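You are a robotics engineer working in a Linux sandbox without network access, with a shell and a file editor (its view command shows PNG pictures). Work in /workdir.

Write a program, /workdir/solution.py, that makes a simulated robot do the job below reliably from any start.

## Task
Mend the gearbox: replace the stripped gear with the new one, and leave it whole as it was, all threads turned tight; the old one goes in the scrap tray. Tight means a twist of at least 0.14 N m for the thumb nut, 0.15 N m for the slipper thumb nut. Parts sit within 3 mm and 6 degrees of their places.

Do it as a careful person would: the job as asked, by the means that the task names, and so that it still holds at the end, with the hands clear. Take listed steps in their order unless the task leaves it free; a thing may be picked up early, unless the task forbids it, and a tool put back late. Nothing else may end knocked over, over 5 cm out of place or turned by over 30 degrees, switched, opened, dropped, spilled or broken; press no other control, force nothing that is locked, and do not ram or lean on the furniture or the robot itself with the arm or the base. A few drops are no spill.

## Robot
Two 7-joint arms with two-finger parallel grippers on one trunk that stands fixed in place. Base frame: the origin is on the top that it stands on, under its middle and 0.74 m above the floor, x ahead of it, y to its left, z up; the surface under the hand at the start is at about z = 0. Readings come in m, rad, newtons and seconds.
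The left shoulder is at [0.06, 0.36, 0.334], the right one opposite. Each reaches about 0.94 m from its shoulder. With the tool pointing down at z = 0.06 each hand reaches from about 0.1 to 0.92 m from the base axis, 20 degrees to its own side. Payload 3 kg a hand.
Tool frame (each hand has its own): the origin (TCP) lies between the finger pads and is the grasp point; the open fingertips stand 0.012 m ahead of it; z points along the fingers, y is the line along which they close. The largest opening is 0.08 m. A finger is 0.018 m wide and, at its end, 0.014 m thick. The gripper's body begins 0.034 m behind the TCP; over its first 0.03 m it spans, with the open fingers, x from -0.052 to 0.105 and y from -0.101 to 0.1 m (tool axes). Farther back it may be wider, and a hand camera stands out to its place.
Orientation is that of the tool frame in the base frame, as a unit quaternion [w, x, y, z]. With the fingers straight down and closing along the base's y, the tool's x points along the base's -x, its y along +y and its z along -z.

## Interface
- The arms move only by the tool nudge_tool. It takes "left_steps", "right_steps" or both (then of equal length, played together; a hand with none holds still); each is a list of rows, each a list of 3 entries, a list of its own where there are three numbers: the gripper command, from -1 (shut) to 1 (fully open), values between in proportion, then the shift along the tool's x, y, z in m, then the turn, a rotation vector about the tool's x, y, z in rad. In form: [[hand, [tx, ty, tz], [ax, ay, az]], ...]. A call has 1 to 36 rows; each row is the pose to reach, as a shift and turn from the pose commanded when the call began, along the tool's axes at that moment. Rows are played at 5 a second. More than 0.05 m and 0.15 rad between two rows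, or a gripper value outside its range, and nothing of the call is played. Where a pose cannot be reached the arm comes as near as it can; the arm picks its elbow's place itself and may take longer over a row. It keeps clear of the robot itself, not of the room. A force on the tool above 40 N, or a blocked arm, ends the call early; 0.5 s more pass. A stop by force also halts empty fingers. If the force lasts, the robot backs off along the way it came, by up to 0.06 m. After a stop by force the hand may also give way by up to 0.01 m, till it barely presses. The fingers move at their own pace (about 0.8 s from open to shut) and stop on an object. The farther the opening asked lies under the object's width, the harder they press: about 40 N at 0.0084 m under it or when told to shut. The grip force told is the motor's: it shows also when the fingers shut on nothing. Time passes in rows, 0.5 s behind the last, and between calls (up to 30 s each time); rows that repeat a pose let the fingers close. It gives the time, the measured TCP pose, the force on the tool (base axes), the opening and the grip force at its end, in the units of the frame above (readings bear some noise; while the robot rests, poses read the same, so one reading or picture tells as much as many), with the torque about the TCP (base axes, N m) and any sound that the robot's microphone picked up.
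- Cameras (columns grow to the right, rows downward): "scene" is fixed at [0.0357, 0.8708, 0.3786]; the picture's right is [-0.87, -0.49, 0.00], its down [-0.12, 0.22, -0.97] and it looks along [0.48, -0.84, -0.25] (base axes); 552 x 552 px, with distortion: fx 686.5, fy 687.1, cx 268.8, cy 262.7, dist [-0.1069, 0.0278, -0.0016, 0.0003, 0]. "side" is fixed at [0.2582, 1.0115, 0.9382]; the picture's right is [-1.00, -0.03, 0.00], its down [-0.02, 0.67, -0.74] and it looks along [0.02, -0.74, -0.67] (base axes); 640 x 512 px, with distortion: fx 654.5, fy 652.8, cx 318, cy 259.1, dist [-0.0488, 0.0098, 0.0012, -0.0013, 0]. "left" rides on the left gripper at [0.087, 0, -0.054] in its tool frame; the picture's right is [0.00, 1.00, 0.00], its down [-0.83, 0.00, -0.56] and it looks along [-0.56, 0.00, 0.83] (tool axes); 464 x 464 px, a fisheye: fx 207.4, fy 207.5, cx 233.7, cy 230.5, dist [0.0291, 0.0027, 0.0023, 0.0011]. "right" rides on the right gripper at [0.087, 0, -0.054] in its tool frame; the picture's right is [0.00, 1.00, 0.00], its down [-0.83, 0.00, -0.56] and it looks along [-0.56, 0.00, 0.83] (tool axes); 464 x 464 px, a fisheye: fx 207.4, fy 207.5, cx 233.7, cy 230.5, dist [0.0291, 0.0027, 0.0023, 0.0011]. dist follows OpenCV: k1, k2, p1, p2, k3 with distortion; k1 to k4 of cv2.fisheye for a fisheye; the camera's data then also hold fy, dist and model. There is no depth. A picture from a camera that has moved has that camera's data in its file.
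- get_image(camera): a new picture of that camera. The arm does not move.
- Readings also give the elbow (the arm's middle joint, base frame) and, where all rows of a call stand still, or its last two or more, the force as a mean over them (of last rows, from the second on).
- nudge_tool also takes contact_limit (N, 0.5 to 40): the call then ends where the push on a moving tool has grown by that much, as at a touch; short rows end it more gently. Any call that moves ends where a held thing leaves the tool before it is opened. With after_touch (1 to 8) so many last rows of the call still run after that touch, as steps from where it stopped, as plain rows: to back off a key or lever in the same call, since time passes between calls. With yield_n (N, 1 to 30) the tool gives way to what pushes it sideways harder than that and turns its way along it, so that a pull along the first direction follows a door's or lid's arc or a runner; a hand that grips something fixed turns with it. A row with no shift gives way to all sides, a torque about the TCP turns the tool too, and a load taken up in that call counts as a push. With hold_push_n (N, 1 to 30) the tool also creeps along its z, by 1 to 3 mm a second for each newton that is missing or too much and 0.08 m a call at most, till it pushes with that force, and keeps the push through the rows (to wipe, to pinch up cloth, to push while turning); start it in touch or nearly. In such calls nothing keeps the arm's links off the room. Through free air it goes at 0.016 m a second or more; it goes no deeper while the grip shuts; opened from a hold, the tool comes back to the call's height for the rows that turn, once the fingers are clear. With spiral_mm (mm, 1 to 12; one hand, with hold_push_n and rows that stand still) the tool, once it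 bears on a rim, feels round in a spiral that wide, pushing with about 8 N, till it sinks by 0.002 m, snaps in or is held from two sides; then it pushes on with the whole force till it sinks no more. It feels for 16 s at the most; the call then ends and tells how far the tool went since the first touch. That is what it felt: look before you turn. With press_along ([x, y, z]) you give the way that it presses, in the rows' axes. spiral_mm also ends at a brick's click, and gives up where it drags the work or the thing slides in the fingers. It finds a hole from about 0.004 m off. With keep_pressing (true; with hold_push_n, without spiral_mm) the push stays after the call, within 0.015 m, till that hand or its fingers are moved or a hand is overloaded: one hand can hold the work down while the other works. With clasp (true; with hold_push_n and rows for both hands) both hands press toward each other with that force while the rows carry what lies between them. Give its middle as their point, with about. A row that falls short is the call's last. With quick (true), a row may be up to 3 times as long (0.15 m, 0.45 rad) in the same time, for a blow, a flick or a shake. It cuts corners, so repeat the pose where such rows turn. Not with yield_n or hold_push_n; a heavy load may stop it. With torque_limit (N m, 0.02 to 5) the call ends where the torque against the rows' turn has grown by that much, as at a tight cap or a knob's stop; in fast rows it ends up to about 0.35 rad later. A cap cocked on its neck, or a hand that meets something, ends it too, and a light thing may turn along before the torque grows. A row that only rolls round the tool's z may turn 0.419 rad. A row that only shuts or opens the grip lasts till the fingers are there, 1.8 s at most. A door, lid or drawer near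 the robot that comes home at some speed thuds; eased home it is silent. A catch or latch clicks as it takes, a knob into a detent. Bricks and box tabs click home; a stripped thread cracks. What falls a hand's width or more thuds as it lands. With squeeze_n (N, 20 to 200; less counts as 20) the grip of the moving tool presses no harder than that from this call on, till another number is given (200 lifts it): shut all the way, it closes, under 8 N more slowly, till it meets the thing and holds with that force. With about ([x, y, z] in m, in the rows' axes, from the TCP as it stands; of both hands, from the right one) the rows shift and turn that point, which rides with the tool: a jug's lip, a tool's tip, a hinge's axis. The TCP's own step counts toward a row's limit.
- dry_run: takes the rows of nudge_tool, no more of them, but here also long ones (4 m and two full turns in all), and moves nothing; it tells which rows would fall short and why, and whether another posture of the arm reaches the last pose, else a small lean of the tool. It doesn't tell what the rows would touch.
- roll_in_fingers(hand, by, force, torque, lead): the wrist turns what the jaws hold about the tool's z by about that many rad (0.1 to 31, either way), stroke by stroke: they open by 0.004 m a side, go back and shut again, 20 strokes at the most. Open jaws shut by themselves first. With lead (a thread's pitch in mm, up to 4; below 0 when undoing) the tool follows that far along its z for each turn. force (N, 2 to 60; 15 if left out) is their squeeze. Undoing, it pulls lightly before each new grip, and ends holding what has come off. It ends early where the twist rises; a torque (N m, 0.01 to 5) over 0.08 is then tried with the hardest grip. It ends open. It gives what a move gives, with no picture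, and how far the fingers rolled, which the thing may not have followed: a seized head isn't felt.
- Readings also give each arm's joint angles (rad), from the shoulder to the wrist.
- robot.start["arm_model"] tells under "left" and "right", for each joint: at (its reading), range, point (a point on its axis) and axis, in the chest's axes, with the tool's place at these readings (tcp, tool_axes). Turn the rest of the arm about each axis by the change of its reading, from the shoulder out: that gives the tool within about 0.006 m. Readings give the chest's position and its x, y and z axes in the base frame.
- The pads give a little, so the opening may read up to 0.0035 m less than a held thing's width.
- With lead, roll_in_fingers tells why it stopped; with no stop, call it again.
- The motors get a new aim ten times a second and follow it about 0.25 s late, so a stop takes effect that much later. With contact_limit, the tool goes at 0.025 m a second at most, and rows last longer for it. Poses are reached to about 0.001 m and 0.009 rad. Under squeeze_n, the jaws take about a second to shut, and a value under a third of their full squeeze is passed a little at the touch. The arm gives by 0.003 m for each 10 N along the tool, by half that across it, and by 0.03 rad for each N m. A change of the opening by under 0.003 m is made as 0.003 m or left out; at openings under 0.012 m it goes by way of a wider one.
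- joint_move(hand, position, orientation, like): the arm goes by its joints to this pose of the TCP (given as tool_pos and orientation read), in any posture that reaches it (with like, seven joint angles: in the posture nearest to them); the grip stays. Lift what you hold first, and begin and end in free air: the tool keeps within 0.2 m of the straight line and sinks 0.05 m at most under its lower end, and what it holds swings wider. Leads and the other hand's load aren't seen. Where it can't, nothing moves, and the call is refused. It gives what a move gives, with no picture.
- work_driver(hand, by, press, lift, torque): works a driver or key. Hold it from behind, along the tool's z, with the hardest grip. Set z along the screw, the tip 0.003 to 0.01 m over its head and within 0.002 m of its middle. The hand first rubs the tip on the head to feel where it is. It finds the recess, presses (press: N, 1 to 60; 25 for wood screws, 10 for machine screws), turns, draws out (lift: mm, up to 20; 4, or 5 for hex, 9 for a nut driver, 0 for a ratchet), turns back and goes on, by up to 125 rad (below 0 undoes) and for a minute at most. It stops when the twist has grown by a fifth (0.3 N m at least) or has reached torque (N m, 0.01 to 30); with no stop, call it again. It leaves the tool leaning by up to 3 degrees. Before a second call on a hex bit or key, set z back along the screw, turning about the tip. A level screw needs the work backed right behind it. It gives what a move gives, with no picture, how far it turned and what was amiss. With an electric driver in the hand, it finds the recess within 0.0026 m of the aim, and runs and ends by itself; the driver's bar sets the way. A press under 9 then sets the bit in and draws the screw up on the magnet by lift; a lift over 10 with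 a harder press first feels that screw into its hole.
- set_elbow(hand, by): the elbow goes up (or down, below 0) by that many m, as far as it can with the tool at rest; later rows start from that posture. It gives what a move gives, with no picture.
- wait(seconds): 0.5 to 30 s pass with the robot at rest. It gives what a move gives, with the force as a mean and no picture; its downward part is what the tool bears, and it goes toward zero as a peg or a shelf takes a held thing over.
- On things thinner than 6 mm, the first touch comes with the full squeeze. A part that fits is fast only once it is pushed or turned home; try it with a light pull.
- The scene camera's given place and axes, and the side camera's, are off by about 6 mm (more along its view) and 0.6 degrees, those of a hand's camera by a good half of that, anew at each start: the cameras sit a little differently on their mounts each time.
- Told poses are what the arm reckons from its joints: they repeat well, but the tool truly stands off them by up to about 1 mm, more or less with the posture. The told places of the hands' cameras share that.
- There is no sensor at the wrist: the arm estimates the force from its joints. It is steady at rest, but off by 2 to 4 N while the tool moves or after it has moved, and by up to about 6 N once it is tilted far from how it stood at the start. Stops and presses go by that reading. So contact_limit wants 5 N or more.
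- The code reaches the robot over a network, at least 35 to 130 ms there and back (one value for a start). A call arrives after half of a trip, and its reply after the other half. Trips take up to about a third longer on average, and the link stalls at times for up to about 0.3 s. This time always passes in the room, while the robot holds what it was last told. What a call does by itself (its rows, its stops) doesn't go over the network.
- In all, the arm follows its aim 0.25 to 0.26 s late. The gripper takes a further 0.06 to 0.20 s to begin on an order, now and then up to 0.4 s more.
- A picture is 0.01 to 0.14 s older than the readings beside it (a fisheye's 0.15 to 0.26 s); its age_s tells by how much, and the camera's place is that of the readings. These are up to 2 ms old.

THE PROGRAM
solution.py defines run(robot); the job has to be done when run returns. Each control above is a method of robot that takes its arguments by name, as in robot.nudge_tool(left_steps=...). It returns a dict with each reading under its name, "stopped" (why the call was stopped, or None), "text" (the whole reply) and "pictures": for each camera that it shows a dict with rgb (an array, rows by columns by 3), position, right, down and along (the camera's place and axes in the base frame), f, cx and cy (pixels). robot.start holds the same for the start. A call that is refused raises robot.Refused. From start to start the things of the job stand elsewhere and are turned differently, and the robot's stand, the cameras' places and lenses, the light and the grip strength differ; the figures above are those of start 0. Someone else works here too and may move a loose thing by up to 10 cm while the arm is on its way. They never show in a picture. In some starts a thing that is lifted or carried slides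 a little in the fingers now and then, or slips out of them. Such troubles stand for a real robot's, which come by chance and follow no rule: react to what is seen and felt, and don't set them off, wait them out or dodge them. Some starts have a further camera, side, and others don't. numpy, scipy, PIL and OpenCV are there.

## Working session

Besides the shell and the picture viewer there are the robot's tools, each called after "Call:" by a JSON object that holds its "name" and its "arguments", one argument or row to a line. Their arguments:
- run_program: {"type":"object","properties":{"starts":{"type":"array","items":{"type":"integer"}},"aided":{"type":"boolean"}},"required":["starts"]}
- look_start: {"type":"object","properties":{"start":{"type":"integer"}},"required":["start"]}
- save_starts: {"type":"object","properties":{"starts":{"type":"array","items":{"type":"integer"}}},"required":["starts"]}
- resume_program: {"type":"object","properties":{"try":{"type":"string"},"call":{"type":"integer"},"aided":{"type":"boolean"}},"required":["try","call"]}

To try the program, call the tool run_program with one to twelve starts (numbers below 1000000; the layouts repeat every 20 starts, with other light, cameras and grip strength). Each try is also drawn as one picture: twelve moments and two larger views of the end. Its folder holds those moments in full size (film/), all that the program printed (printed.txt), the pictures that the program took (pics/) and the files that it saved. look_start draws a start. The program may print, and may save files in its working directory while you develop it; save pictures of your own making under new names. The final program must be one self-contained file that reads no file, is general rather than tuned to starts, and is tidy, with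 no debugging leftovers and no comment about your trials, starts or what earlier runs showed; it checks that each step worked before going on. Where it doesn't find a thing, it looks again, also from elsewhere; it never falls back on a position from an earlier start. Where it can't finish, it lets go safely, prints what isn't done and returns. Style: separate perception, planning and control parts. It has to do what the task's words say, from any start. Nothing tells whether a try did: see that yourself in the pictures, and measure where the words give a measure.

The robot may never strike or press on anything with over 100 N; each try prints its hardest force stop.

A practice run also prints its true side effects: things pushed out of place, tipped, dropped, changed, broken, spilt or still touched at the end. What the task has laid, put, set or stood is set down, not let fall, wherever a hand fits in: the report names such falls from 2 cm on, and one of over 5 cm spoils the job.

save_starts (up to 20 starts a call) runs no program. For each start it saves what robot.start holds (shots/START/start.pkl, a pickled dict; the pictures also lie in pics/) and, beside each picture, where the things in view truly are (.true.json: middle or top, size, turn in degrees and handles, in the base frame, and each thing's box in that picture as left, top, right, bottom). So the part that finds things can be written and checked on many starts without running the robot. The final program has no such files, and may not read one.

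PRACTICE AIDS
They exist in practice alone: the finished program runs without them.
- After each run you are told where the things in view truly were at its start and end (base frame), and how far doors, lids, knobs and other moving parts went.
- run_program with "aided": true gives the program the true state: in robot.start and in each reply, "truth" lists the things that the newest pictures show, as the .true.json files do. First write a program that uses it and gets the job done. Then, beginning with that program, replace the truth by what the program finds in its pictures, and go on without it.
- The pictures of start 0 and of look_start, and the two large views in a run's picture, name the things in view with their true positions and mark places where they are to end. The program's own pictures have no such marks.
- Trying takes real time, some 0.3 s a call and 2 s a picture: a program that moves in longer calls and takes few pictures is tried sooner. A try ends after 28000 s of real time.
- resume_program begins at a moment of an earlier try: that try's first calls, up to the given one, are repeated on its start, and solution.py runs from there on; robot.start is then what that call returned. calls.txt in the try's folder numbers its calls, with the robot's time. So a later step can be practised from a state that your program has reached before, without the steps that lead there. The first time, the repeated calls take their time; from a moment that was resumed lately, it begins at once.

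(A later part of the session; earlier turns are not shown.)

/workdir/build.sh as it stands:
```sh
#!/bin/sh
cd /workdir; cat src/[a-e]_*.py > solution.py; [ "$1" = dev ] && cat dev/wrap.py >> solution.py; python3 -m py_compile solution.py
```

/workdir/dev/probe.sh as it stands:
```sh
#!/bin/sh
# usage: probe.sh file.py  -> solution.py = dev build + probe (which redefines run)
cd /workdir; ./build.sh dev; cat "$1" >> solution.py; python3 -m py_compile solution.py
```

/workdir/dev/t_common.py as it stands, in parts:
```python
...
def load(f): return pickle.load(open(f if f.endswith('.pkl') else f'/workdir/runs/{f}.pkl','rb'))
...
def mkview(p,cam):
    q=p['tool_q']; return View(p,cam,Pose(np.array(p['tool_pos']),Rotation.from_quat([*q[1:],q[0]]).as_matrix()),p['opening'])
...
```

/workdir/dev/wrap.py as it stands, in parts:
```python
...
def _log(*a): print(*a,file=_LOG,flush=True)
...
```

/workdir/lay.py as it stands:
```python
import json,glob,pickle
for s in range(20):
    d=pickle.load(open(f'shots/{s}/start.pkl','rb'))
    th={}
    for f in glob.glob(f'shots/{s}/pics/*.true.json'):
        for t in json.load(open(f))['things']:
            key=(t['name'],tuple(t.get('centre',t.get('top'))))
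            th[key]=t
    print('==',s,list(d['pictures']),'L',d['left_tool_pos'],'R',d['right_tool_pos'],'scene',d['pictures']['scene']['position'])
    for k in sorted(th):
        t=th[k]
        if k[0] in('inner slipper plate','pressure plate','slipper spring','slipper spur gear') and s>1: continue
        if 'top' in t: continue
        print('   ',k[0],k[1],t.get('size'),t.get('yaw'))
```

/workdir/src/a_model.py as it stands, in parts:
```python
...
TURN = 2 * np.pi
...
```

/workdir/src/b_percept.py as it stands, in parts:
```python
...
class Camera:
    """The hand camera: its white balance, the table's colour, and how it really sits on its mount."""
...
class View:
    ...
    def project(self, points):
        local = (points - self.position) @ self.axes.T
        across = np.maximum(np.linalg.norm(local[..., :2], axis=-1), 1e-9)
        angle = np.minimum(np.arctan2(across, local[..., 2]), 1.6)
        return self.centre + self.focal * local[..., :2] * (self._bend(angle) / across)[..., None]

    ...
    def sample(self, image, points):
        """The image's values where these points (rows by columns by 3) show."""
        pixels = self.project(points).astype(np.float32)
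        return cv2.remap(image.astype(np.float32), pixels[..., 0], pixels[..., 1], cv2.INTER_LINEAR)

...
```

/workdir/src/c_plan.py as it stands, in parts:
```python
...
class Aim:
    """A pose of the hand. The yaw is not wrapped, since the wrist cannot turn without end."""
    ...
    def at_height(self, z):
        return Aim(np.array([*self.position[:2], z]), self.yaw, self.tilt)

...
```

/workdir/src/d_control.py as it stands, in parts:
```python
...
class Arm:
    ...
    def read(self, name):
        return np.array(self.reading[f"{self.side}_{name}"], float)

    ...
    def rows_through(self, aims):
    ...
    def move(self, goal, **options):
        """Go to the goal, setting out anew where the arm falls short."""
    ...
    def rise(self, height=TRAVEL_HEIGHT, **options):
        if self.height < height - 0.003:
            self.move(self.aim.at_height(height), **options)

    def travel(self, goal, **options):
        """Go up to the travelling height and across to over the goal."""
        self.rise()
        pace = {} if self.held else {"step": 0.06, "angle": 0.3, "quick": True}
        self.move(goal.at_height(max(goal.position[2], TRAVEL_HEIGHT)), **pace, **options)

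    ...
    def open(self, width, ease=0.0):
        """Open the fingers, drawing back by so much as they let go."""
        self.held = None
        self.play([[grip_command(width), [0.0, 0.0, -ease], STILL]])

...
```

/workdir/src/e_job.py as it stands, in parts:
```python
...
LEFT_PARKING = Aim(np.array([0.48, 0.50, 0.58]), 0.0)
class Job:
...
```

View /workdir/t1.png

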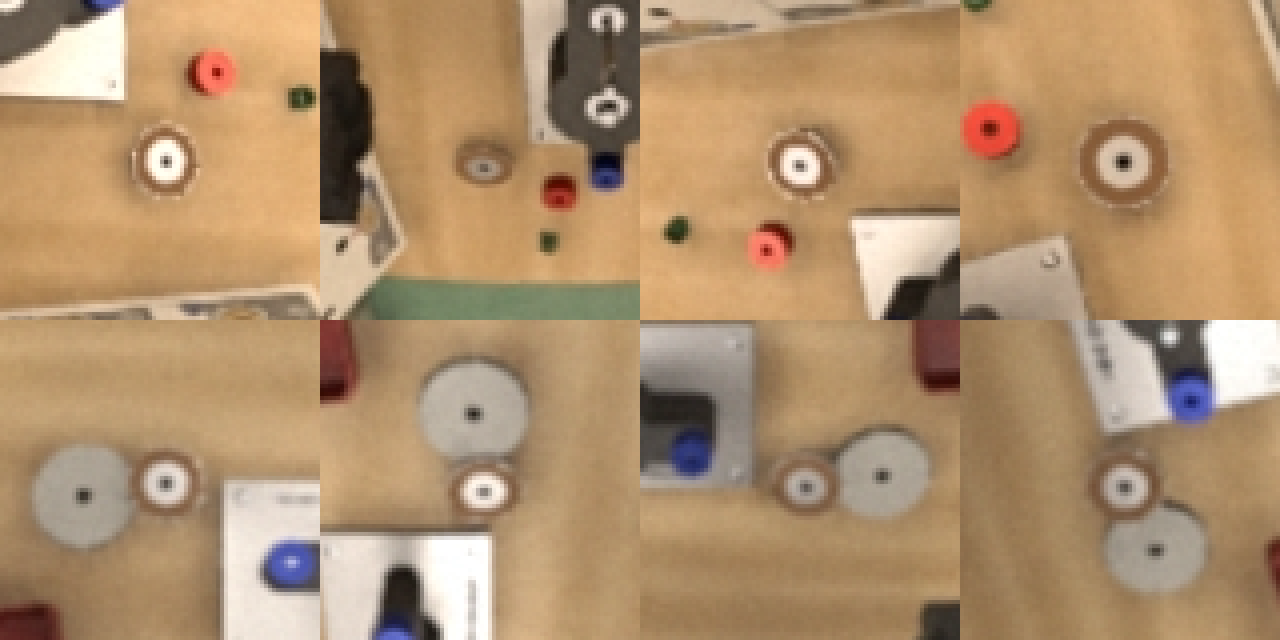

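```bash
cd /workdir && cat > dev/t12.py <<'E'
exec(open('/workdir/dev/t_common.py').read())
# colour of inner-plate lining / centre in all pictures having truth
import os
for d in sorted(glob.glob('/workdir/runs/01[6-9]_start*')):
    fs=sorted(glob.glob(d+'/p*.pkl'))
    if not fs: continue
    cam=Camera(load(fs[0])); out=[]
    for f in fs:
        p=load(f)
        if p.get('mount') is None or not p.get('truth'): continue
        t=[t for t in p['truth'] if t['name']=='inner slipper plate']
        if not t or t[0]['centre'][2]>0.01: continue
        cam.mount=p['mount']; v=mkview(p,cam); c=np.array(t[0]['centre'])
        a=np.arange(24)*TURN/24
        def col(r):
            pts=(c+np.stack([r*np.cos(a),r*np.sin(a),0*a+0.005],-1))[None]
            return np.median(v.sample(v.colour,pts)[0],axis=0)
        px=v.project(c)
        if v.blind[int(np.clip(px[1],0,463)),int(np.clip(px[0],0,463))]: continue
        out.append((os.path.basename(f),np.linalg.norm(v.position-c),col(0.015),col(0.007),col(0.028)))
    print(d.split('/')[-1],'table',cam.table)
    for o in out[::max(1,len(out)//6)]: print('   ',o[0],'d%.2f'%o[1],'lining',o[2].round(2),'centre',o[3].round(2),'round',o[4].round(2))
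E
python3 dev/t12.py
```

```text
016_start11 table [ 0.1542 -0.2829]
    p0183.pkl d0.26 lining [ 0.27 -0.34 -0.39] centre [ 0.02 -0.04 -0.05] round [ 0.16 -0.29 -0.08]
    p0205.pkl d0.28 lining [ 0.22 -0.28 -0.26] centre [ 0.03 -0.05  0.01] round [ 0.17 -0.3  -0.04]
    p0216.pkl d0.21 lining [ 0.27 -0.35 -0.43] centre [ 0.01 -0.02  0.57] round [ 0.17 -0.27 -0.08]
    p0224.pkl d0.43 lining [ 0.21 -0.25 -0.38] centre [ 0.01 -0.02  0.46] round [ 0.16 -0.28 -0.12]
    p0233.pkl d0.43 lining [ 0.21 -0.25 -0.38] centre [ 0.02 -0.02  0.43] round [ 0.16 -0.27 -0.11]
    p0242.pkl d0.43 lining [ 0.2  -0.24 -0.37] centre [ 0.02 -0.02  0.39] round [ 0.17 -0.27 -0.12]
    p0251.pkl d0.43 lining [ 0.2  -0.24 -0.38] centre [ 0.02 -0.02  0.42] round [ 0.17 -0.27 -0.13]
    p0260.pkl d0.43 lining [ 0.21 -0.26 -0.41] centre [ 0.02 -0.02  0.4 ] round [ 0.17 -0.28 -0.12]
016_start3 table [ 0.1638 -0.2998]
    p0168.pkl d0.50 lining [ 0.18 -0.24 -0.35] centre [ 0.08 -0.11 -0.24] round [ 0.16 -0.29 -0.04]
    p0202.pkl d0.25 lining [ 0.27 -0.34 -0.39] centre [ 0.02 -0.03 -0.03] round [ 0.16 -0.31 -0.01]
    p0221.pkl d0.50 lining [ 0.2  -0.23 -0.34] centre [ 0.01 -0.03  0.33] round [ 0.15 -0.28 -0.09]
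    p0230.pkl d0.50 lining [ 0.19 -0.23 -0.35] centre [ 0.   -0.03  0.31] round [ 0.15 -0.28 -0.09]
    p0239.pkl d0.50 lining [ 0.19 -0.23 -0.33] centre [ 0.01 -0.03  0.32] round [ 0.15 -0.28 -0.08]
    p0248.pkl d0.50 lining [ 0.19 -0.23 -0.32] centre [ 0.   -0.02  0.32] round [ 0.15 -0.28 -0.09]
    p0257.pkl d0.50 lining [ 0.19 -0.23 -0.33] centre [-0.   -0.02  0.31] round [ 0.15 -0.28 -0.08]
016_start4 table [ 0.1416 -0.2702]
    p0170.pkl d0.24 lining [ 0.21 -0.25 -0.49] centre [-0.    0.01  0.52] round [ 0.14 -0.26 -0.13]
    p0196.pkl d0.25 lining [ 0.23 -0.3  -0.48] centre [ 0.   -0.01  0.1 ] round [ 0.15 -0.28 -0.13]
    p0204.pkl d0.25 lining [ 0.24 -0.31 -0.46] centre [ 0.01 -0.02 -0.23] round [ 0.15 -0.29 -0.1 ]
016_start7 table [ 0.1482 -0.2766]
    p0172.pkl d0.18 lining [ 0.26 -0.34 -0.39] centre [-0.   -0.01  0.28] round [ 0.16 -0.28 -0.05]
    p0190.pkl d0.23 lining [ 0.26 -0.35 -0.43] centre [ 0.   -0.02  0.34] round [ 0.17 -0.28 -0.05]
    p0203.pkl d0.25 lining [ 0.25 -0.33 -0.48] centre [ 0.   -0.02  0.25] round [ 0.16 -0.27 -0.12]
    p0211.pkl d0.22 lining [ 0.26 -0.33 -0.43] centre [-0.   -0.01  0.26] round [ 0.16 -0.27 -0.07]
    p0217.pkl d0.27 lining [ 0.24 -0.33 -0.44] centre [ 0.02 -0.05 -0.18] round [ 0.17 -0.3  -0.1 ]
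    p0222.pkl d0.26 lining [ 0.24 -0.33 -0.42] centre [ 0.02 -0.05 -0.15] round [ 0.17 -0.3  -0.09]
    p0226.pkl d0.20 lining [ 0.26 -0.36 -0.45] centre [ 0.02 -0.04 -0.03] round [ 0.17 -0.3  -0.08]
    p0232.pkl d0.27 lining [ 0.24 -0.33 -0.42] centre [ 0.02 -0.05 -0.15] round [ 0.17 -0.3  -0.08]
    p0237.pkl d0.27 lining [ 0.24 -0.33 -0.44] centre [ 0.02 -0.05 -0.16] round [ 0.17 -0.3  -0.1 ]
    p0241.pkl d0.15 lining [ 0.27 -0.37  0.05] centre [ 0.01 -0.02  0.75] round [ 0.17 -0.3  -0.01]
    p0247.pkl d0.28 lining [ 0.23 -0.31 -0.48] centre [ 0.03 -0.05 -0.33] round [ 0.17 -0.3  -0.19]
017_start14 table [ 0.0873 -0.1834]
017_start18 table [ 0.0752 -0.1816]
017_start4 table [ 0.0973 -0.1773]
017_start9 table [ 0.0805 -0.1849]
018_start0 table [ 0.1442 -0.2669]
    p0118.pkl d0.32 lining [ 0.21 -0.26 -0.35] centre [ 0.04 -0.07 -0.17] round [ 0.18 -0.3  -0.08]
    p0158.pkl d0.39 lining [ 0.18 -0.22 -0.36] centre [ 0.07 -0.09 -0.26] round [ 0.16 -0.29 -0.07]
    p0184.pkl d0.21 lining [ 0.26 -0.33 -0.42] centre [ 0.   -0.02  0.18] round [ 0.15 -0.27 -0.07]
    p0189.pkl d0.21 lining [ 0.26 -0.33 -0.42] centre [ 0.   -0.02  0.19] round [ 0.15 -0.27 -0.07]
    p0229.pkl d0.26 lining [ 0.24 -0.3  -0.41] centre [ 0.02 -0.04 -0.07] round [ 0.16 -0.29 -0.09]
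    p0290.pkl d0.26 lining [ 0.25 -0.3  -0.42] centre [ 0.02 -0.04 -0.08] round [ 0.17 -0.3  -0.09]
    p0348.pkl d0.26 lining [ 0.24 -0.3  -0.42] centre [ 0.02 -0.04 -0.07] round [ 0.17 -0.29 -0.11]
    p0406.pkl d0.26 lining [ 0.24 -0.3  -0.42] centre [ 0.02 -0.03 -0.08] round [ 0.17 -0.3  -0.11]
    p0464.pkl d0.26 lining [ 0.24 -0.3  -0.42] centre [ 0.02 -0.04 -0.08] round [ 0.16 -0.3  -0.11]
    p0525.pkl d0.26 lining [ 0.24 -0.31 -0.41] centre [ 0.02 -0.04 -0.08] round [ 0.16 -0.29 -0.1 ]
018_start1 table [ 0.1482 -0.2446]
    p0181.pkl d0.47 lining [ 0.2  -0.22 -0.32] centre [ 0.05 -0.05 -0.09] round [ 0.15 -0.26 -0.05]
    p0183.pkl d0.45 lining [ 0.2  -0.24 -0.33] centre [ 0.06 -0.05 -0.18] round [ 0.15 -0.26 -0.08]
    p0185.pkl d0.42 lining [ 0.18 -0.19 -0.3 ] centre [ 0.01 -0.01  0.23] round [ 0.14 -0.23 -0.07]
    p0187.pkl d0.51 lining [ 0.19 -0.22 -0.35] centre [ 0.09 -0.09 -0.25] round [ 0.16 -0.26 -0.07]
018_start2 table [ 0.1487 -0.2621]
    p0123.pkl d0.51 lining [ 0.15 -0.21 -0.36] centre [ 0.05 -0.06 -0.06] round [ 0.16 -0.27 -0.05]
    p0188.pkl d0.22 lining [ 0.27 -0.33 -0.47] centre [-0.01  0.    0.33] round [ 0.14 -0.25 -0.08]
    p0197.pkl d0.28 lining [ 0.23 -0.29 -0.41] centre [ 0.03 -0.04 -0.24] round [ 0.18 -0.3  -0.13]
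    p0208.pkl d0.27 lining [ 0.26 -0.31 -0.28] centre [ 0.02 -0.03  0.01] round [ 0.16 -0.29 -0.02]
    p0218.pkl d0.28 lining [ 0.25 -0.31 -0.29] centre [ 0.02 -0.03  0.02] round [ 0.16 -0.28 -0.02]
    p0229.pkl d0.47 lining [ 0.23 -0.27 -0.43] centre [ 0.05 -0.05 -0.11] round [ 0.16 -0.28 -0.09]
    p0233.pkl d0.52 lining [ 0.2  -0.26 -0.29] centre [ 0.07 -0.08 -0.18] round [ 0.16 -0.28  0.  ]
018_start5 table [ 0.1478 -0.267 ]
    p0158.pkl d0.44 lining [ 0.18 -0.22 -0.37] centre [ 0.07 -0.07 -0.13] round [ 0.15 -0.26 -0.1 ]
    p0171.pkl d0.29 lining [ 0.23 -0.3  -0.53] centre [ 0.02 -0.05 -0.35] round [ 0.17 -0.3  -0.21]
    p0199.pkl d0.26 lining [ 0.24 -0.31 -0.43] centre [0.   0.   0.55] round [ 0.16 -0.27 -0.12]
    p0204.pkl d0.26 lining [ 0.23 -0.3  -0.43] centre [-0.   -0.    0.55] round [ 0.15 -0.27 -0.12]
    p0208.pkl d0.27 lining [ 0.23 -0.29 -0.55] centre [ 0.02 -0.05 -0.39] round [ 0.17 -0.3  -0.22]
    p0214.pkl d0.26 lining [ 0.23 -0.31 -0.43] centre [-0.   -0.    0.53] round [ 0.16 -0.26 -0.12]
    p0219.pkl d0.26 lining [ 0.23 -0.3  -0.42] centre [-0.   -0.    0.53] round [ 0.16 -0.27 -0.15]
019_start10 table [ 0.1523 -0.28  ]
    p0172.pkl d0.27 lining [ 0.25 -0.32 -0.51] centre [ 0.03 -0.05 -0.21] round [ 0.18 -0.32 -0.16]
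    p0205.pkl d0.28 lining [ 0.25 -0.31 -0.32] centre [ 0.03 -0.05  0.04] round [ 0.18 -0.31 -0.03]
    p0244.pkl d0.27 lining [ 0.25 -0.31 -0.41] centre [ 0.04 -0.05 -0.24] round [ 0.17 -0.3  -0.08]
    p0345.pkl d0.46 lining [ 0.2  -0.22 -0.31] centre [ 0.03 -0.04  0.06] round [ 0.14 -0.24 -0.08]
    p0363.pkl d0.42 lining [ 0.19 -0.2  -0.32] centre [ 0.03 -0.03  0.16] round [ 0.14 -0.25 -0.08]
    p0389.pkl d0.43 lining [ 0.2  -0.22 -0.3 ] centre [ 0.02 -0.02  0.26] round [ 0.14 -0.25 -0.06]
    p0407.pkl d0.43 lining [ 0.18 -0.2  -0.27] centre [ 0.02 -0.02  0.35] round [ 0.13 -0.23 -0.02]
019_start6 table [ 0.1556 -0.2657]
019_start8 table [ 0.1582 -0.2778]
    p0134.pkl d0.20 lining [ 0.28 -0.36  0.22] centre [ 0.03 -0.03  0.9 ] round [ 0.16 -0.27  0.01]
    p0178.pkl d0.20 lining [ 0.27 -0.37 -0.32] centre [ 0.03 -0.04  0.07] round [ 0.17 -0.28 -0.  ]
    p0191.pkl d0.29 lining [ 0.25 -0.31 -0.39] centre [ 0.04 -0.04 -0.13] round [ 0.16 -0.29 -0.08]
    p0204.pkl d0.22 lining [ 0.27 -0.34 -0.39] centre [ 0.02 -0.02  0.12] round [ 0.15 -0.27 -0.06]
    p0209.pkl d0.22 lining [ 0.28 -0.35 -0.4 ] centre [ 0.01 -0.02  0.11] round [ 0.15 -0.28 -0.06]
    p0230.pkl d0.37 lining [ 0.23 -0.26 -0.29] centre [ 0.06 -0.06 -0.14] round [ 0.16 -0.29 -0.01]
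    p0252.pkl d0.37 lining [ 0.21 -0.25 -0.31] centre [ 0.05 -0.06 -0.14] round [ 0.16 -0.28 -0.02]
    p0274.pkl d0.37 lining [ 0.22 -0.26 -0.3 ] centre [ 0.05 -0.06 -0.12] round [ 0.16 -0.28 -0.01]
    p0296.pkl d0.37 lining [ 0.22 -0.25 -0.3 ] centre [ 0.06 -0.06 -0.12] round [ 0.16 -0.28 -0.01]
    p0318.pkl d0.37 lining [ 0.22 -0.26 -0.29] centre [ 0.06 -0.06 -0.12] round [ 0.16 -0.29 -0.  ]
019_start9 table [ 0.153  -0.2919]
    p0099.pkl d0.46 lining [ 0.17 -0.21 -0.28] centre [-0.08  0.05  0.37] round [ 0.13 -0.25 -0.08]
    p0105.pkl d0.36 lining [ 0.24 -0.3  -0.41] centre [ 0.01 -0.01  0.22] round [ 0.14 -0.26 -0.1 ]
    p0119.pkl d0.46 lining [ 0.16 -0.19 -0.29] centre [-0.08  0.05  0.34] round [ 0.13 -0.24 -0.09]
    p0133.pkl d0.57 lining [ 0.18 -0.25 -0.32] centre [ 0.06 -0.07 -0.11] round [ 0.14 -0.27 -0.06]
    p0147.pkl d0.46 lining [ 0.18 -0.21 -0.3 ] centre [-0.06  0.05  0.34] round [ 0.13 -0.25 -0.08]
    p0153.pkl d0.36 lining [ 0.24 -0.31 -0.42] centre [ 0.01 -0.01  0.22] round [ 0.14 -0.27 -0.09]
    p0167.pkl d0.46 lining [ 0.16 -0.19 -0.31] centre [-0.08  0.06  0.36] round [ 0.13 -0.24 -0.11]
```

```bash
cd /workdir && tail -32 runs/019_start6/log.txt | cut -c1-200; echo; grep -n "pick_up new gear" -A22 runs/019_start8/log.txt | head -36 | cut -c1-200; python3 lay.py | head -30; python3 -c "
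import pickle
s=pickle.load(open('shots/0/start.pkl','rb'))
import pprint; pprint.pprint(s['arm_model'],width=200,compact=True)"
```

```text
  85 t157.0 r 4 (340.3,379.8,134.0) y90 F [-1.1, 1.2, -0.2] Tz 0.14 op 70.9 g 0.1   
> take_off inner slipper plate t157 real302
  86 t158.7 r 5 (309.3,130.5,135.2) y90 F [0.3, -0.9, 1.3] Tz -0.01 op 55.8 g 0.0 q  
  87 t159.7 r 2 (309.2,131.0,83.2) y90 F [0.1, -0.1, 1.8] Tz 0.02 op 55.8 g 0.0   
  88 t161.1 r 4 (310.5,130.9,67.0) y90 F [-1.4, -1.0, 2.0] Tz 0.03 op 55.8 g 0.1 c  
  89 t162.7 r 1 (310.1,130.9,67.0) y90 F [-0.2, -0.3, 1.3] Tz 0.02 op 38.5 g 43.1 s  
  90 t166.3 r 15 (310.0,130.8,124.8) y90 F [-0.6, -0.1, -0.5] Tz -0.03 op 38.5 g 42.9 c  
  91 t167.1 r 1 (309.7,131.0,135.1) y90 F [-1.1, -0.3, 1.7] Tz -0.1 op 38.5 g 43.2   
> set_aside inner slipper plate t167 real317
  93 t170.1 r 7 (189.7,239.5,135.6) y120 F [0.4, -1.4, 1.3] Tz 0.0 op 38.5 g 43.5   
  94 pic  INHAND inner slipper plate tool(-0.3,-0.5,13.6) tilt 0 yaw -60.0
> set_down inner slipper plate t170 real324
  95 t171.6 r 3 (189.8,240.0,49.2) y120 F [-1.1, 0.5, 0.9] Tz 0.03 op 38.5 g 42.8   
  96 t173.6 r 7 (189.9,239.9,19.0) y120 F [-2.9, -1.5, 2.3] Tz 0.06 op 38.5 g 42.3 c  
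  97 t174.9 r 1 (190.1,239.8,20.0) y120 F [-2.8, -2.0, 2.7] Tz 0.01 op 55.4 g 0.1   
  98 t176.3 r 4 (189.8,239.3,109.9) y120 F [1.0, -0.8, 1.5] Tz -0.1 op 55.4 g 0.0   
  99 t177.1 r 1 (189.8,239.3,109.7) y120 F [0.9, -0.7, 1.4] Tz -0.1 op 55.4 g 0.1   
  100 t177.8 r 1 (189.8,239.3,109.7) y120 F [1.0, -0.7, 1.4] Tz -0.13 op 55.4 g 0.0   
  101 t178.6 r 1 (189.8,239.3,109.8) y120 F [0.9, -0.8, 1.4] Tz -0.11 op 55.4 g 0.1   
!  set_down inner slipper plate Blocked the right hand did not get to [0.19  0.24  0.135]
!  set_aside inner slipper plate Blocked the right hand did not get to [0.19  0.24  0.135]
> recover inner slipper plate t179 real336
  102 t179.4 r 1 (189.8,239.3,109.7) y120 F [0.9, -0.8, 1.4] Tz -0.13 op 55.4 g 0.0   
  103 t180.2 r 1 (189.8,239.3,109.8) y120 F [1.0, -0.7, 1.5] Tz -0.13 op 55.4 g 0.3   
  104 t181.0 r 1 (189.8,239.3,109.8) y120 F [1.0, -0.7, 1.4] Tz -0.13 op 55.4 g 0.0   
  105 t181.8 r 1 (189.8,239.3,109.8) y120 F [0.9, -0.7, 1.4] Tz -0.11 op 55.4 g 0.1   
  106 t182.5 r 1 (189.8,239.3,109.7) y120 F [0.9, -0.8, 1.4] Tz -0.11 op 55.4 g 0.0   
!  recover inner slipper plate Blocked the right hand did not get to [0.19  0.239 0.135]
> stand_clear  t182 real341
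  107 t183.3 r 4 (189.8,239.3,109.8) y120 F [1.0, -0.8, 1.5] Tz -0.13 op 55.4 g 0.0   
gearbox (309.8,164.9,0.0) 0.09463012272257716 mount (4.7,1.0,3.8,6.4,-5.6,2.1)
END t183 real342

255:> pick_up new gear t398 real746
256-  210 dry right hand would fall short: row 1, 2 (row 1: the arm would meet the robot's body; short by 0.071 m and 0.052 rad; anoth
257-  211 dry right hand would fall short: row 1, 2 (row 1: the arm would meet the other arm; short by 0.066 m and 0.105 rad; no clear
258-  212 dry right hand would fall short: row 1, 2 (row 1: the arm would meet the other arm; short by 0.042 m and 0.122 rad; no clear
259-  213 dry right hand would fall short: row 1, 2 (row 1: the arm would meet the other arm; short by 0.053 m and 0.209 rad; another 
260-  215 t402.1 r 7 (87.7,165.9,135.1) y-135 F [0.5, 0.3, -0.3] Tz 0.12 op 40.2 g 0.0 q  
261-  216 t403.5 r 4 (87.6,165.9,99.4) y-135 F [0.8, -0.2, -1.3] Tz 0.16 op 40.2 g 0.0   
262-  217 pic 
263-    sight (88.2,165.9,0.0) y-0.0 L0.96 A0.99 T0.99 S1.00 ERR new gear (-0.8,-0.1,-0.5) tilt 0 yaw -137.0
264-= spot new gear True
265-  218 t405.1 r 2 (88.7,165.6,42.4) y-135 F [0.8, 0.8, -0.4] Tz 0.01 op 40.2 g 0.1   
266-  219 t406.7 r 5 (88.0,166.0,19.9) y-135 F [0.1, 0.8, 0.6] Tz 0.04 op 40.2 g 0.1 c  
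267-  220 t407.7 r 1 (88.0,166.0,19.9) y-135 F [0.2, 0.8, 0.7] Tz 0.03 op 26.1 g 54.1 s  
268-  221 t409.1 r 4 (87.8,165.5,135.0) y-135 F [0.0, 0.1, -1.7] Tz 0.02 op 26.1 g 54.3   
269-> fit new gear t409 real763
270-  222 t410.9 r 20 (133.7,176.0,134.8) y-170 F [0.3, -0.6, 0.0] Tz 0.09 op 26.1 g 54.1   
271-  223 t411.7 r 15 (133.5,176.1,134.9) y-170 F [0.3, -0.6, 0.1] Tz 0.09 op 26.1 g 53.9   
272-  224 t412.5 r 15 (133.5,176.1,134.8) y-170 F [0.2, -0.5, 0.1] Tz 0.08 op 26.1 g 53.9   
273-  225 t413.3 r 15 (133.5,176.1,134.8) y-170 F [0.2, -0.6, 0.1] Tz 0.07 op 26.1 g 53.7   
274-!  fit new gear Blocked the right hand did not get to [0.26  0.205 0.135]
275-> recover new gear t413 real772
276-> set_aside new gear t413 real772
277-  226 dry right hand would fall short: row 1, 2 (row 1: the arm would meet the other arm; short by 0.299 m and 0.175 rad; no clear
--
286:> pick_up new gear t422 real788
287-  236 t423.0 r 1 (110.1,160.7,134.7) y-150 F [0.4, 0.4, -0.6] Tz 0.02 op 40.2 g 0.1 q  
288-  237 t424.2 r 3 (109.7,159.7,100.7) y-150 F [0.4, 0.4, -0.1] Tz -0.02 op 40.2 g 0.0   
289-  238 pic 
290-    sight (109.0,163.9,0.0) y120.0 L0.96 A1.00 T0.99 S1.00 ERR new gear (-0.0,-0.1,-0.5) tilt 0 yaw -146.0
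291-= spot new gear True
292-  239 t425.9 r 2 (108.4,164.2,42.5) y-150 F [-0.3, 0.5, 0.6] Tz 0.16 op 40.2 g 0.0   
293-  240 t427.5 r 5 (109.5,164.7,19.5) y-150 F [0.5, -0.1, 0.2] Tz 0.01 op 40.2 g 0.1 c  
294-  241 t428.5 r 1 (109.5,164.6,19.5) y-150 F [0.5, 0.0, 0.5] Tz 0.01 op 26.1 g 53.9 s  
295-  242 t429.9 r 4 (109.6,163.4,134.5) y-150 F [1.1, 0.9, -0.2] Tz 0.1 op 26.1 g 54.4   
296-> fit new gear t430 real800
297-  243 t431.3 r 18 (139.6,172.1,135.3) y-174 F [-0.4, 0.2, 0.0] Tz 0.15 op 26.1 g 53.8   
== 0 ['scene', 'right', 'left', 'side'] L [0.4772, 0.3913, 0.3082] R [0.4838, 0.0326, 0.3872] scene [0.0357 0.8708 0.3786]
    differential gear (0.31, 0.194, 0.034) [0.051, 0.051, 0.044] -90.0
    gear cover (0.31, 0.165, 0.037) [0.172, 0.066, 0.022] -90.0
    gearbox leaflet (0.594, 0.205, 0.133) [0.42, 0.193, 0.265] -85.0
    inner slipper plate (0.31, 0.131, 0.053) [0.04, 0.04, 0.01] -90.0
    laundry tub (0.61, 0.6, 0.045) [0.285, 0.215, 0.09] -90.0
    new gear (0.335, 0.323, 0.009) [0.027, 0.027, 0.017] 172.0
    orange t-shirt (0.601, 0.59, 0.039) None None
    pressure plate (0.31, 0.131, 0.071) [0.036, 0.036, 0.01] -90.0
    red lead (0.425, -0.194, 0.003) None None
    scrap tray (0.359, -0.05, 0.011) [0.1, 0.08, 0.022] 129.0
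    slipper spring (0.31, 0.131, 0.083) [0.014, 0.014, 0.014] -90.0
    slipper spur gear (0.31, 0.131, 0.062) [0.055, 0.055, 0.008] -90.0
    slipper thumb nut (0.31, 0.131, 0.097) [0.024, 0.024, 0.014] -90.0
    thumb nut (0.31, 0.09, 0.055) [0.02, 0.02, 0.014] -90.0
    thumb nut (0.31, 0.24, 0.055) [0.02, 0.02, 0.014] -90.0
== 1 ['scene', 'right', 'left', 'side'] L [0.3938, 0.4896, 0.3897] R [0.555, 0.0716, 0.3371] scene [0.2525 1.3691 0.5669]
    black lead (0.335, -0.094, 0.003) None None
    differential gear (0.31, 0.294, 0.034) [0.051, 0.051, 0.044] -90.0
    gear cover (0.31, 0.265, 0.037) [0.172, 0.066, 0.022] -90.0
    gearbox leaflet (0.53, 0.287, 0.133) [0.42, 0.193, 0.265] -86.0
    new gear (0.17, 0.014, 0.009) [0.027, 0.027, 0.017] -155.0
    pressure plate (0.31, 0.231, 0.071) [0.036, 0.036, 0.01] -90.0
    red lead (0.425, -0.094, 0.003) None None
    red plug (0.403, -0.17, 0.006) [0.011, 0.011, 0.047] -179.0
    red plug (0.447, -0.17, 0.006) [0.011, 0.011, 0.047] -179.0
    slipper spring (0.31, 0.231, 0.083) [0.014, 0.014, 0.014] -90.0
    slipper spur gear (0.31, 0.231, 0.062) [0.055, 0.055, 0.008] -90.0
    slipper thumb nut (0.31, 0.231, 0.097) [0.024, 0.024, 0.014] -90.0
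    thumb nut (0.31, 0.19, 0.055) [0.02, 0.02, 0.014] -90.0
{'left': {'at': [-0.09407, -0.36425, 0.01885, 2.52078, 0.0082, 0.98332, -0.08133],
          'axis': [[0.0, 0.0, -1.0], [-0.094, 0.9956, 0.0], [0.3547, 0.0335, -0.9344], [-0.0765, 0.9971, 0.0067], [-0.8305, -0.0674, 0.5529], [-0.081, 0.9967, -0.0002], [-0.0017, 0.0, 1.0]],
          'point': [[0.06, 0.36, 0.0], [0.06, 0.36, 0.0], [-0.0521, 0.3494, 0.2953], [0.0248, 0.3551, 0.3247], [0.3892, 0.384, 0.1811], [0.3892, 0.384, 0.1811], [0.4771, 0.3912, 0.0743]],
          'range': [[-2.86234, 2.86234], [-1.72788, 1.72788], [-2.86234, 2.86234], [0.10472, 3.03687], [-2.86234, 2.86234], [-0.57596, 3.12414], [-3.64774, 2.07694]],
          'slides': [False, False, False, False, False, False, False],
          'tcp': [0.4773, 0.3912, -0.0257],
          'tool_axes': [[-1.0, 0.0002, -0.0017], [0.0002, 1.0, 0.0], [0.0017, 0.0, -1.0]]},
 'right': {'at': [0.65834, 0.05637, 0.09076, 1.85528, -0.00541, 1.23028, 0.74997],
           'axis': [[0.0, 0.0, 1.0], [-0.6118, 0.791, 0.0], [0.0446, 0.0345, 0.9984], [-0.6808, 0.7324, 0.0051], [0.6892, 0.643, -0.3341], [-0.6822, 0.7312, 0.0], [0.0, -0.0001, -1.0]],
           'point': [[0.06, -0.36, 0.0], [0.06, -0.36, 0.0], [0.0741, -0.3491, 0.3155], [0.1344, -0.293, 0.3109], [0.4195, -0.0276, 0.2604], [0.4195, -0.0276, 0.2604], [0.4839, 0.0324, 0.1534]],
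           'range': [[-2.86234, 2.86234], [-1.72788, 1.72788], [-2.86234, 2.86234], [0.10472, 3.03687], [-2.86234, 2.86234], [-0.57596, 3.12414], [-3.64774, 2.07694]],
           'slides': [False, False, False, False, False, False, False],
           'tcp': [0.4839, 0.0324, 0.0534],
           'tool_axes': [[-1.0, -0.0007, 0.0], [-0.0007, 1.0, -0.0001], [0.0, -0.0001, -1.0]]}}
```

View /workdir/runs/019_start6/film.png

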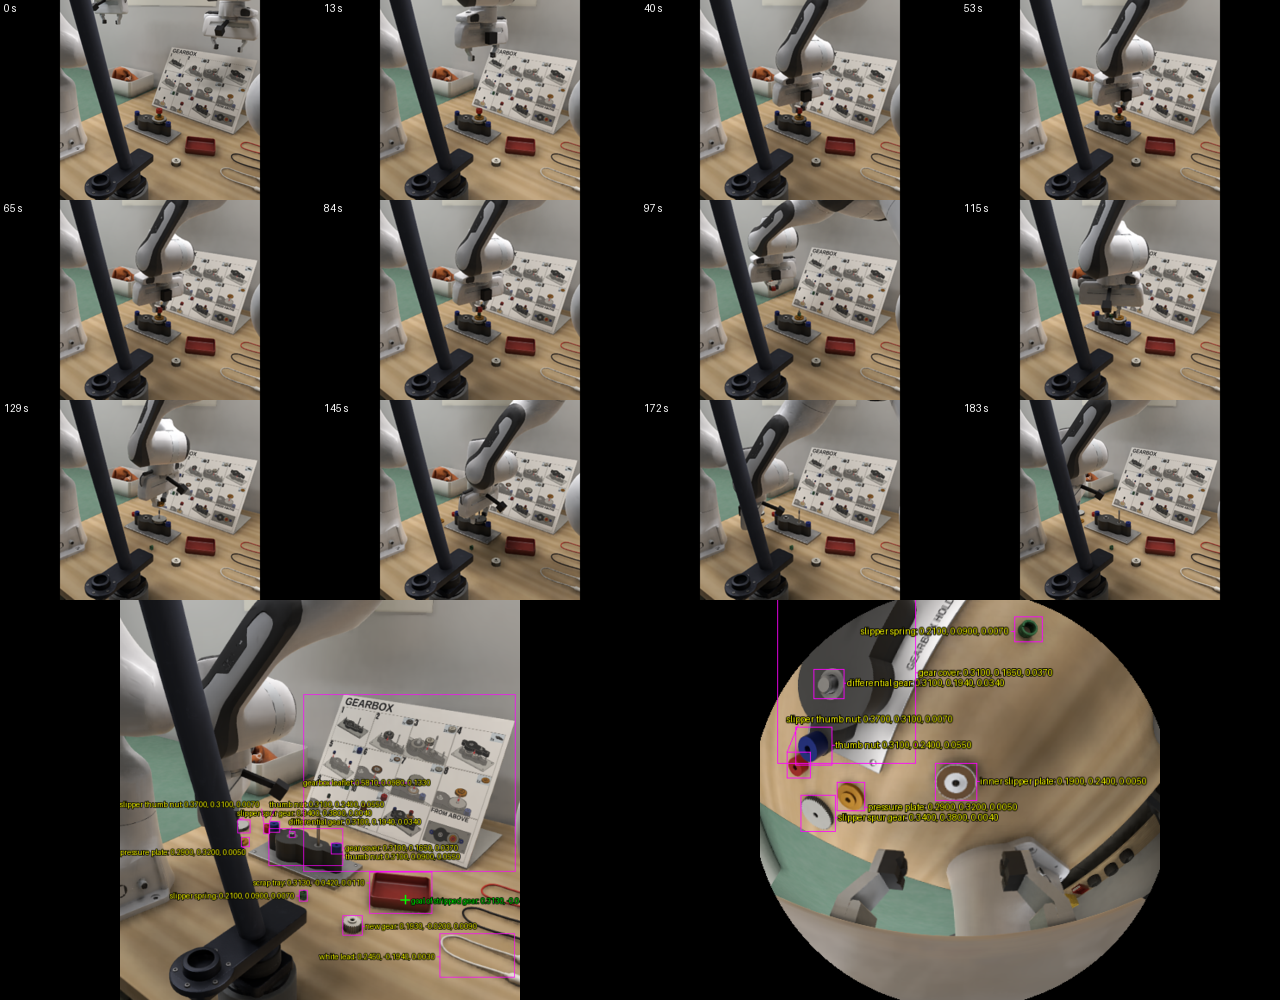

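```bash
cd /workdir && cat > dev/fk.py <<'E'
import pickle,numpy as np
from scipy.spatial.transform import Rotation as Ro
from scipy.optimize import least_squares
np.set_printoptions(precision=3,suppress=True)
AM=pickle.load(open('/workdir/shots/0/start.pkl','rb'))['arm_model']
def fk(side,q):
    m=AM[side]; R=np.eye(3); t=np.zeros(3); pts=[]
    for a,p,q0,qi in zip(m['axis'],m['point'],m['at'],q):
        pts.append(R@p+t+[0,0,0.334])
        r=Ro.from_rotvec(np.array(a)/np.linalg.norm(a)*(qi-q0)).as_matrix(); p=np.array(p)
        t=R@(p-r@p)+t; R=R@r
    return R@m['tcp']+t+[0,0,0.334],R@np.array(m['tool_axes']).T,pts
def ik(side,pos,R,q0,fix=None):
    def f(q):
        p,r,_=fk(side,q); e=np.r_[(p-pos)*10,Ro.from_matrix(R.T@r).as_rotvec(),0.003*(q-q0)]
        return np.r_[e,q[0]-fix] if fix is not None else e
    rg=np.array(AM[side]['range']); s=least_squares(f,q0,bounds=(rg[:,0],rg[:,1])); return s.x,s.cost
if __name__=='__main__':
    D=np.diag([-1.,1,-1])
    for pos in ([0.48,0.50,0.58],[0.36,0.58,0.55],[0.33,0.62,0.55]):
      for j1 in (0.5,0.87,1.1):
        q,c=ik('left',np.array(pos),D,np.array([j1,-0.2,-1.2,1.6,0,1.4,0]),j1); print(pos,q,round(c,5),'elbow',fk('left',q)[2][3])
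E
python3 dev/fk.py; cat dev/p1.py | head -30; for i in 0 1 2 3 4 5 6 7; do python3 -c "
import pickle
s=pickle.load(open('shots/$i/start.pkl','rb')); print($i,s['arm_model']['left']['point'][0],s['arm_model']['right']['point'][0],s['chest position'] if 'chest position' in s else [k for k in s if 'chest' in k],s['left_joint angles'])"; done
```

```text
[0.48, 0.5, 0.58] [ 0.5   -0.402 -0.614  1.754 -0.23   1.718 -0.11 ] 0.0 elbow [0.029 0.431 0.651]
[0.48, 0.5, 0.58] [ 0.87  -0.547 -0.818  1.74  -0.399  1.779  0.044] 0.0 elbow [0.031 0.488 0.633]
[0.48, 0.5, 0.58] [ 1.1   -0.696 -0.886  1.723 -0.544  1.86   0.175] 0.0 elbow [0.043 0.534 0.61 ]
[0.36, 0.58, 0.55] [ 0.5   -0.815 -0.663  2.009 -0.478  1.801 -0.11 ] 1e-05 elbow [-0.078  0.493  0.598]
[0.36, 0.58, 0.55] [ 0.87  -1.059 -0.729  1.972 -0.689  1.99   0.134] 1e-05 elbow [-0.056  0.583  0.543]
[0.36, 0.58, 0.55] [ 1.1   -1.234 -0.702  1.941 -0.819  2.156  0.294] 1e-05 elbow [-0.018  0.631  0.498]
[0.33, 0.62, 0.55] [ 0.5   -0.885 -0.707  1.992 -0.551  1.853 -0.165] 1e-05 elbow [-0.094  0.505  0.583]
[0.33, 0.62, 0.55] [ 0.87  -1.153 -0.726  1.949 -0.767  2.078  0.086] 1e-05 elbow [-0.068  0.597  0.519]
[0.33, 0.62, 0.55] [ 1.1   -1.328 -0.668  1.916 -0.893  2.26   0.244] 1e-05 elbow [-0.027  0.643  0.473]

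def run(robot):
    R=_Proxy(robot); J=Job(R); A=J.arm
    def nut(name,pos):
        A.picture(); return [t['yaw'] for t in _ST['truth'] if t['name']==name and np.linalg.norm(np.array(t['centre'][:2])-pos[:2])<0.01]
    for a in (A,J.left): a.rise(0.36)
    J.left.travel(LEFT_PARKING); A.travel(Aim(np.array([.3,.2,.3]),1.5)); A.picture()
    c=[t for t in _ST['truth'] if t['name']=='gear cover'][0]['centre']; J.gearbox=Pose.flat(c[0],c[1])
    for part,name in ((J.stack[5],'thumb nut'),(J.stack[0],'slipper thumb nut')):
        k=part.kind; aim=grip_aim(k,J.seat_of(part),4.2); aim=aim.raised(max(0,0.064-aim.position[2])); w=k.width+.01
        A.grip=grip_command(w); A.travel(aim); J.close_on(k,aim); _log('YAW',name,nut(name,aim.position))
        for sq in (20,30,35,200,200,200):
            A.move(aim); A.shut(sq); A.roll(1.6,loaded=True); g=float(A.read('grasp_force')); t=A.twist_on_release(w); _log('SQ',sq,g,'twist %.2f'%t,nut(name,aim.position)); A.roll(-1.6)
        for i in range(6):
            A.move(aim); A.shut(200); A.roll(0.05,loaded=True); t=A.twist_on_release(w); _log('STEP twist %.2f'%t)
        _log('YAW',name,nut(name,aim.position))
        for i in range(12):
            A.move(aim); A.shut(200); A.roll(-0.12,loaded=True); t=A.twist_on_release(w); _log('UNDO twist %.2f'%t,nut(name,aim.position) if i%3==2 else '')
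        A.rise()
0 [0.06, 0.36, 0.0] [0.06, -0.36, 0.0] [0.0002, -0.0, 0.3341] [-0.094, -0.365, 0.019, 2.52, 0.009, 0.983, -0.082]
1 [0.06, 0.36, 0.0] [0.06, -0.36, 0.0] [-0.0, 0.0001, 0.334] [-0.328, -0.634, -0.035, 2.52, -0.021, 1.255, -0.349]
2 [0.06, 0.36, 0.0] [0.06, -0.36, 0.0] [0.0, 0.0, 0.3339] [-0.387, -0.483, -0.042, 2.45, -0.023, 1.175, -0.421]
3 [0.06, 0.36, 0.0] [0.06, -0.36, 0.0] [-0.0003, 0.0001, 0.334] [-0.019, -0.508, -0.003, 2.508, -0.002, 1.141, -0.019]
4 [0.06, 0.36, 0.0] [0.06, -0.36, 0.0] [0.0, -0.0, 0.3339] [-0.003, -0.897, -0.328, 2.815, -0.272, 1.211, -0.115]
5 [0.06, 0.36, 0.0] [0.06, -0.36, 0.0] [-0.0, -0.0, 0.3342] [-0.48, -0.513, 0.012, 2.635, 0.005, 1.021, -0.476]
6 [0.06, 0.36, 0.0] [0.06, -0.36, 0.0] [-0.0, -0.0001, 0.3342] [-0.368, -0.386, -0.017, 2.327, -0.007, 1.203, -0.382]
7 [0.06, 0.36, 0.0] [0.06, -0.36, 0.0] [-0.0, 0.0001, 0.3339] [-0.335, -0.29, 0.002, 2.454, 0.0, 0.979, -0.333]
```

```bash
cd /workdir && cat > dev/p2.py <<'E'

def run(robot):
    J=Job(robot); A=J.arm; j=robot.start['left_joint angles'][0]
    like={-0.094:[0.5,-0.402,-0.614,1.754,-0.23,1.718,-0.11],-0.328:[0.87,-0.547,-0.818,1.74,-0.399,1.779,0.044],-0.387:[1.1,-0.696,-0.886,1.723,-0.544,1.86,0.175],-0.019:None}
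    like=like[min(like,key=lambda k:abs(k-j))]
    for a in (A,J.left): a.rise(0.36)
    J.left.travel(LEFT_PARKING)
    if like:
        r=robot.joint_move(hand='left',position=[0.48,0.5,0.58],orientation=[0,0,1,0],like=like); _log(r['text'][:900])
    A.travel(Aim(np.array([.3,.15,.3]),1.5)); 
    out={}
    for yaw in (0,45,90,135,180,225):
        A.move(Aim(np.array([.3,.15,.2]),np.radians(yaw)))
        for x in np.arange(0.04,0.27,0.03):
            for y in np.arange(-0.16,0.45,0.06):
                g=Aim(np.array([x,y,0.02]),np.radians(yaw))
                t=robot.dry_run(right_steps=A.rows_through([g.at_height(0.135),g,g.at_height(0.135)]))['text']
                out[yaw,round(x,2),round(y,2)]=t[:300]
        _pk.dump(out,open('reach.pk','wb')); _log(yaw,_tm.time()-_T0)
E
dev/probe.sh dev/p2.py
```

```text
(no output)
```

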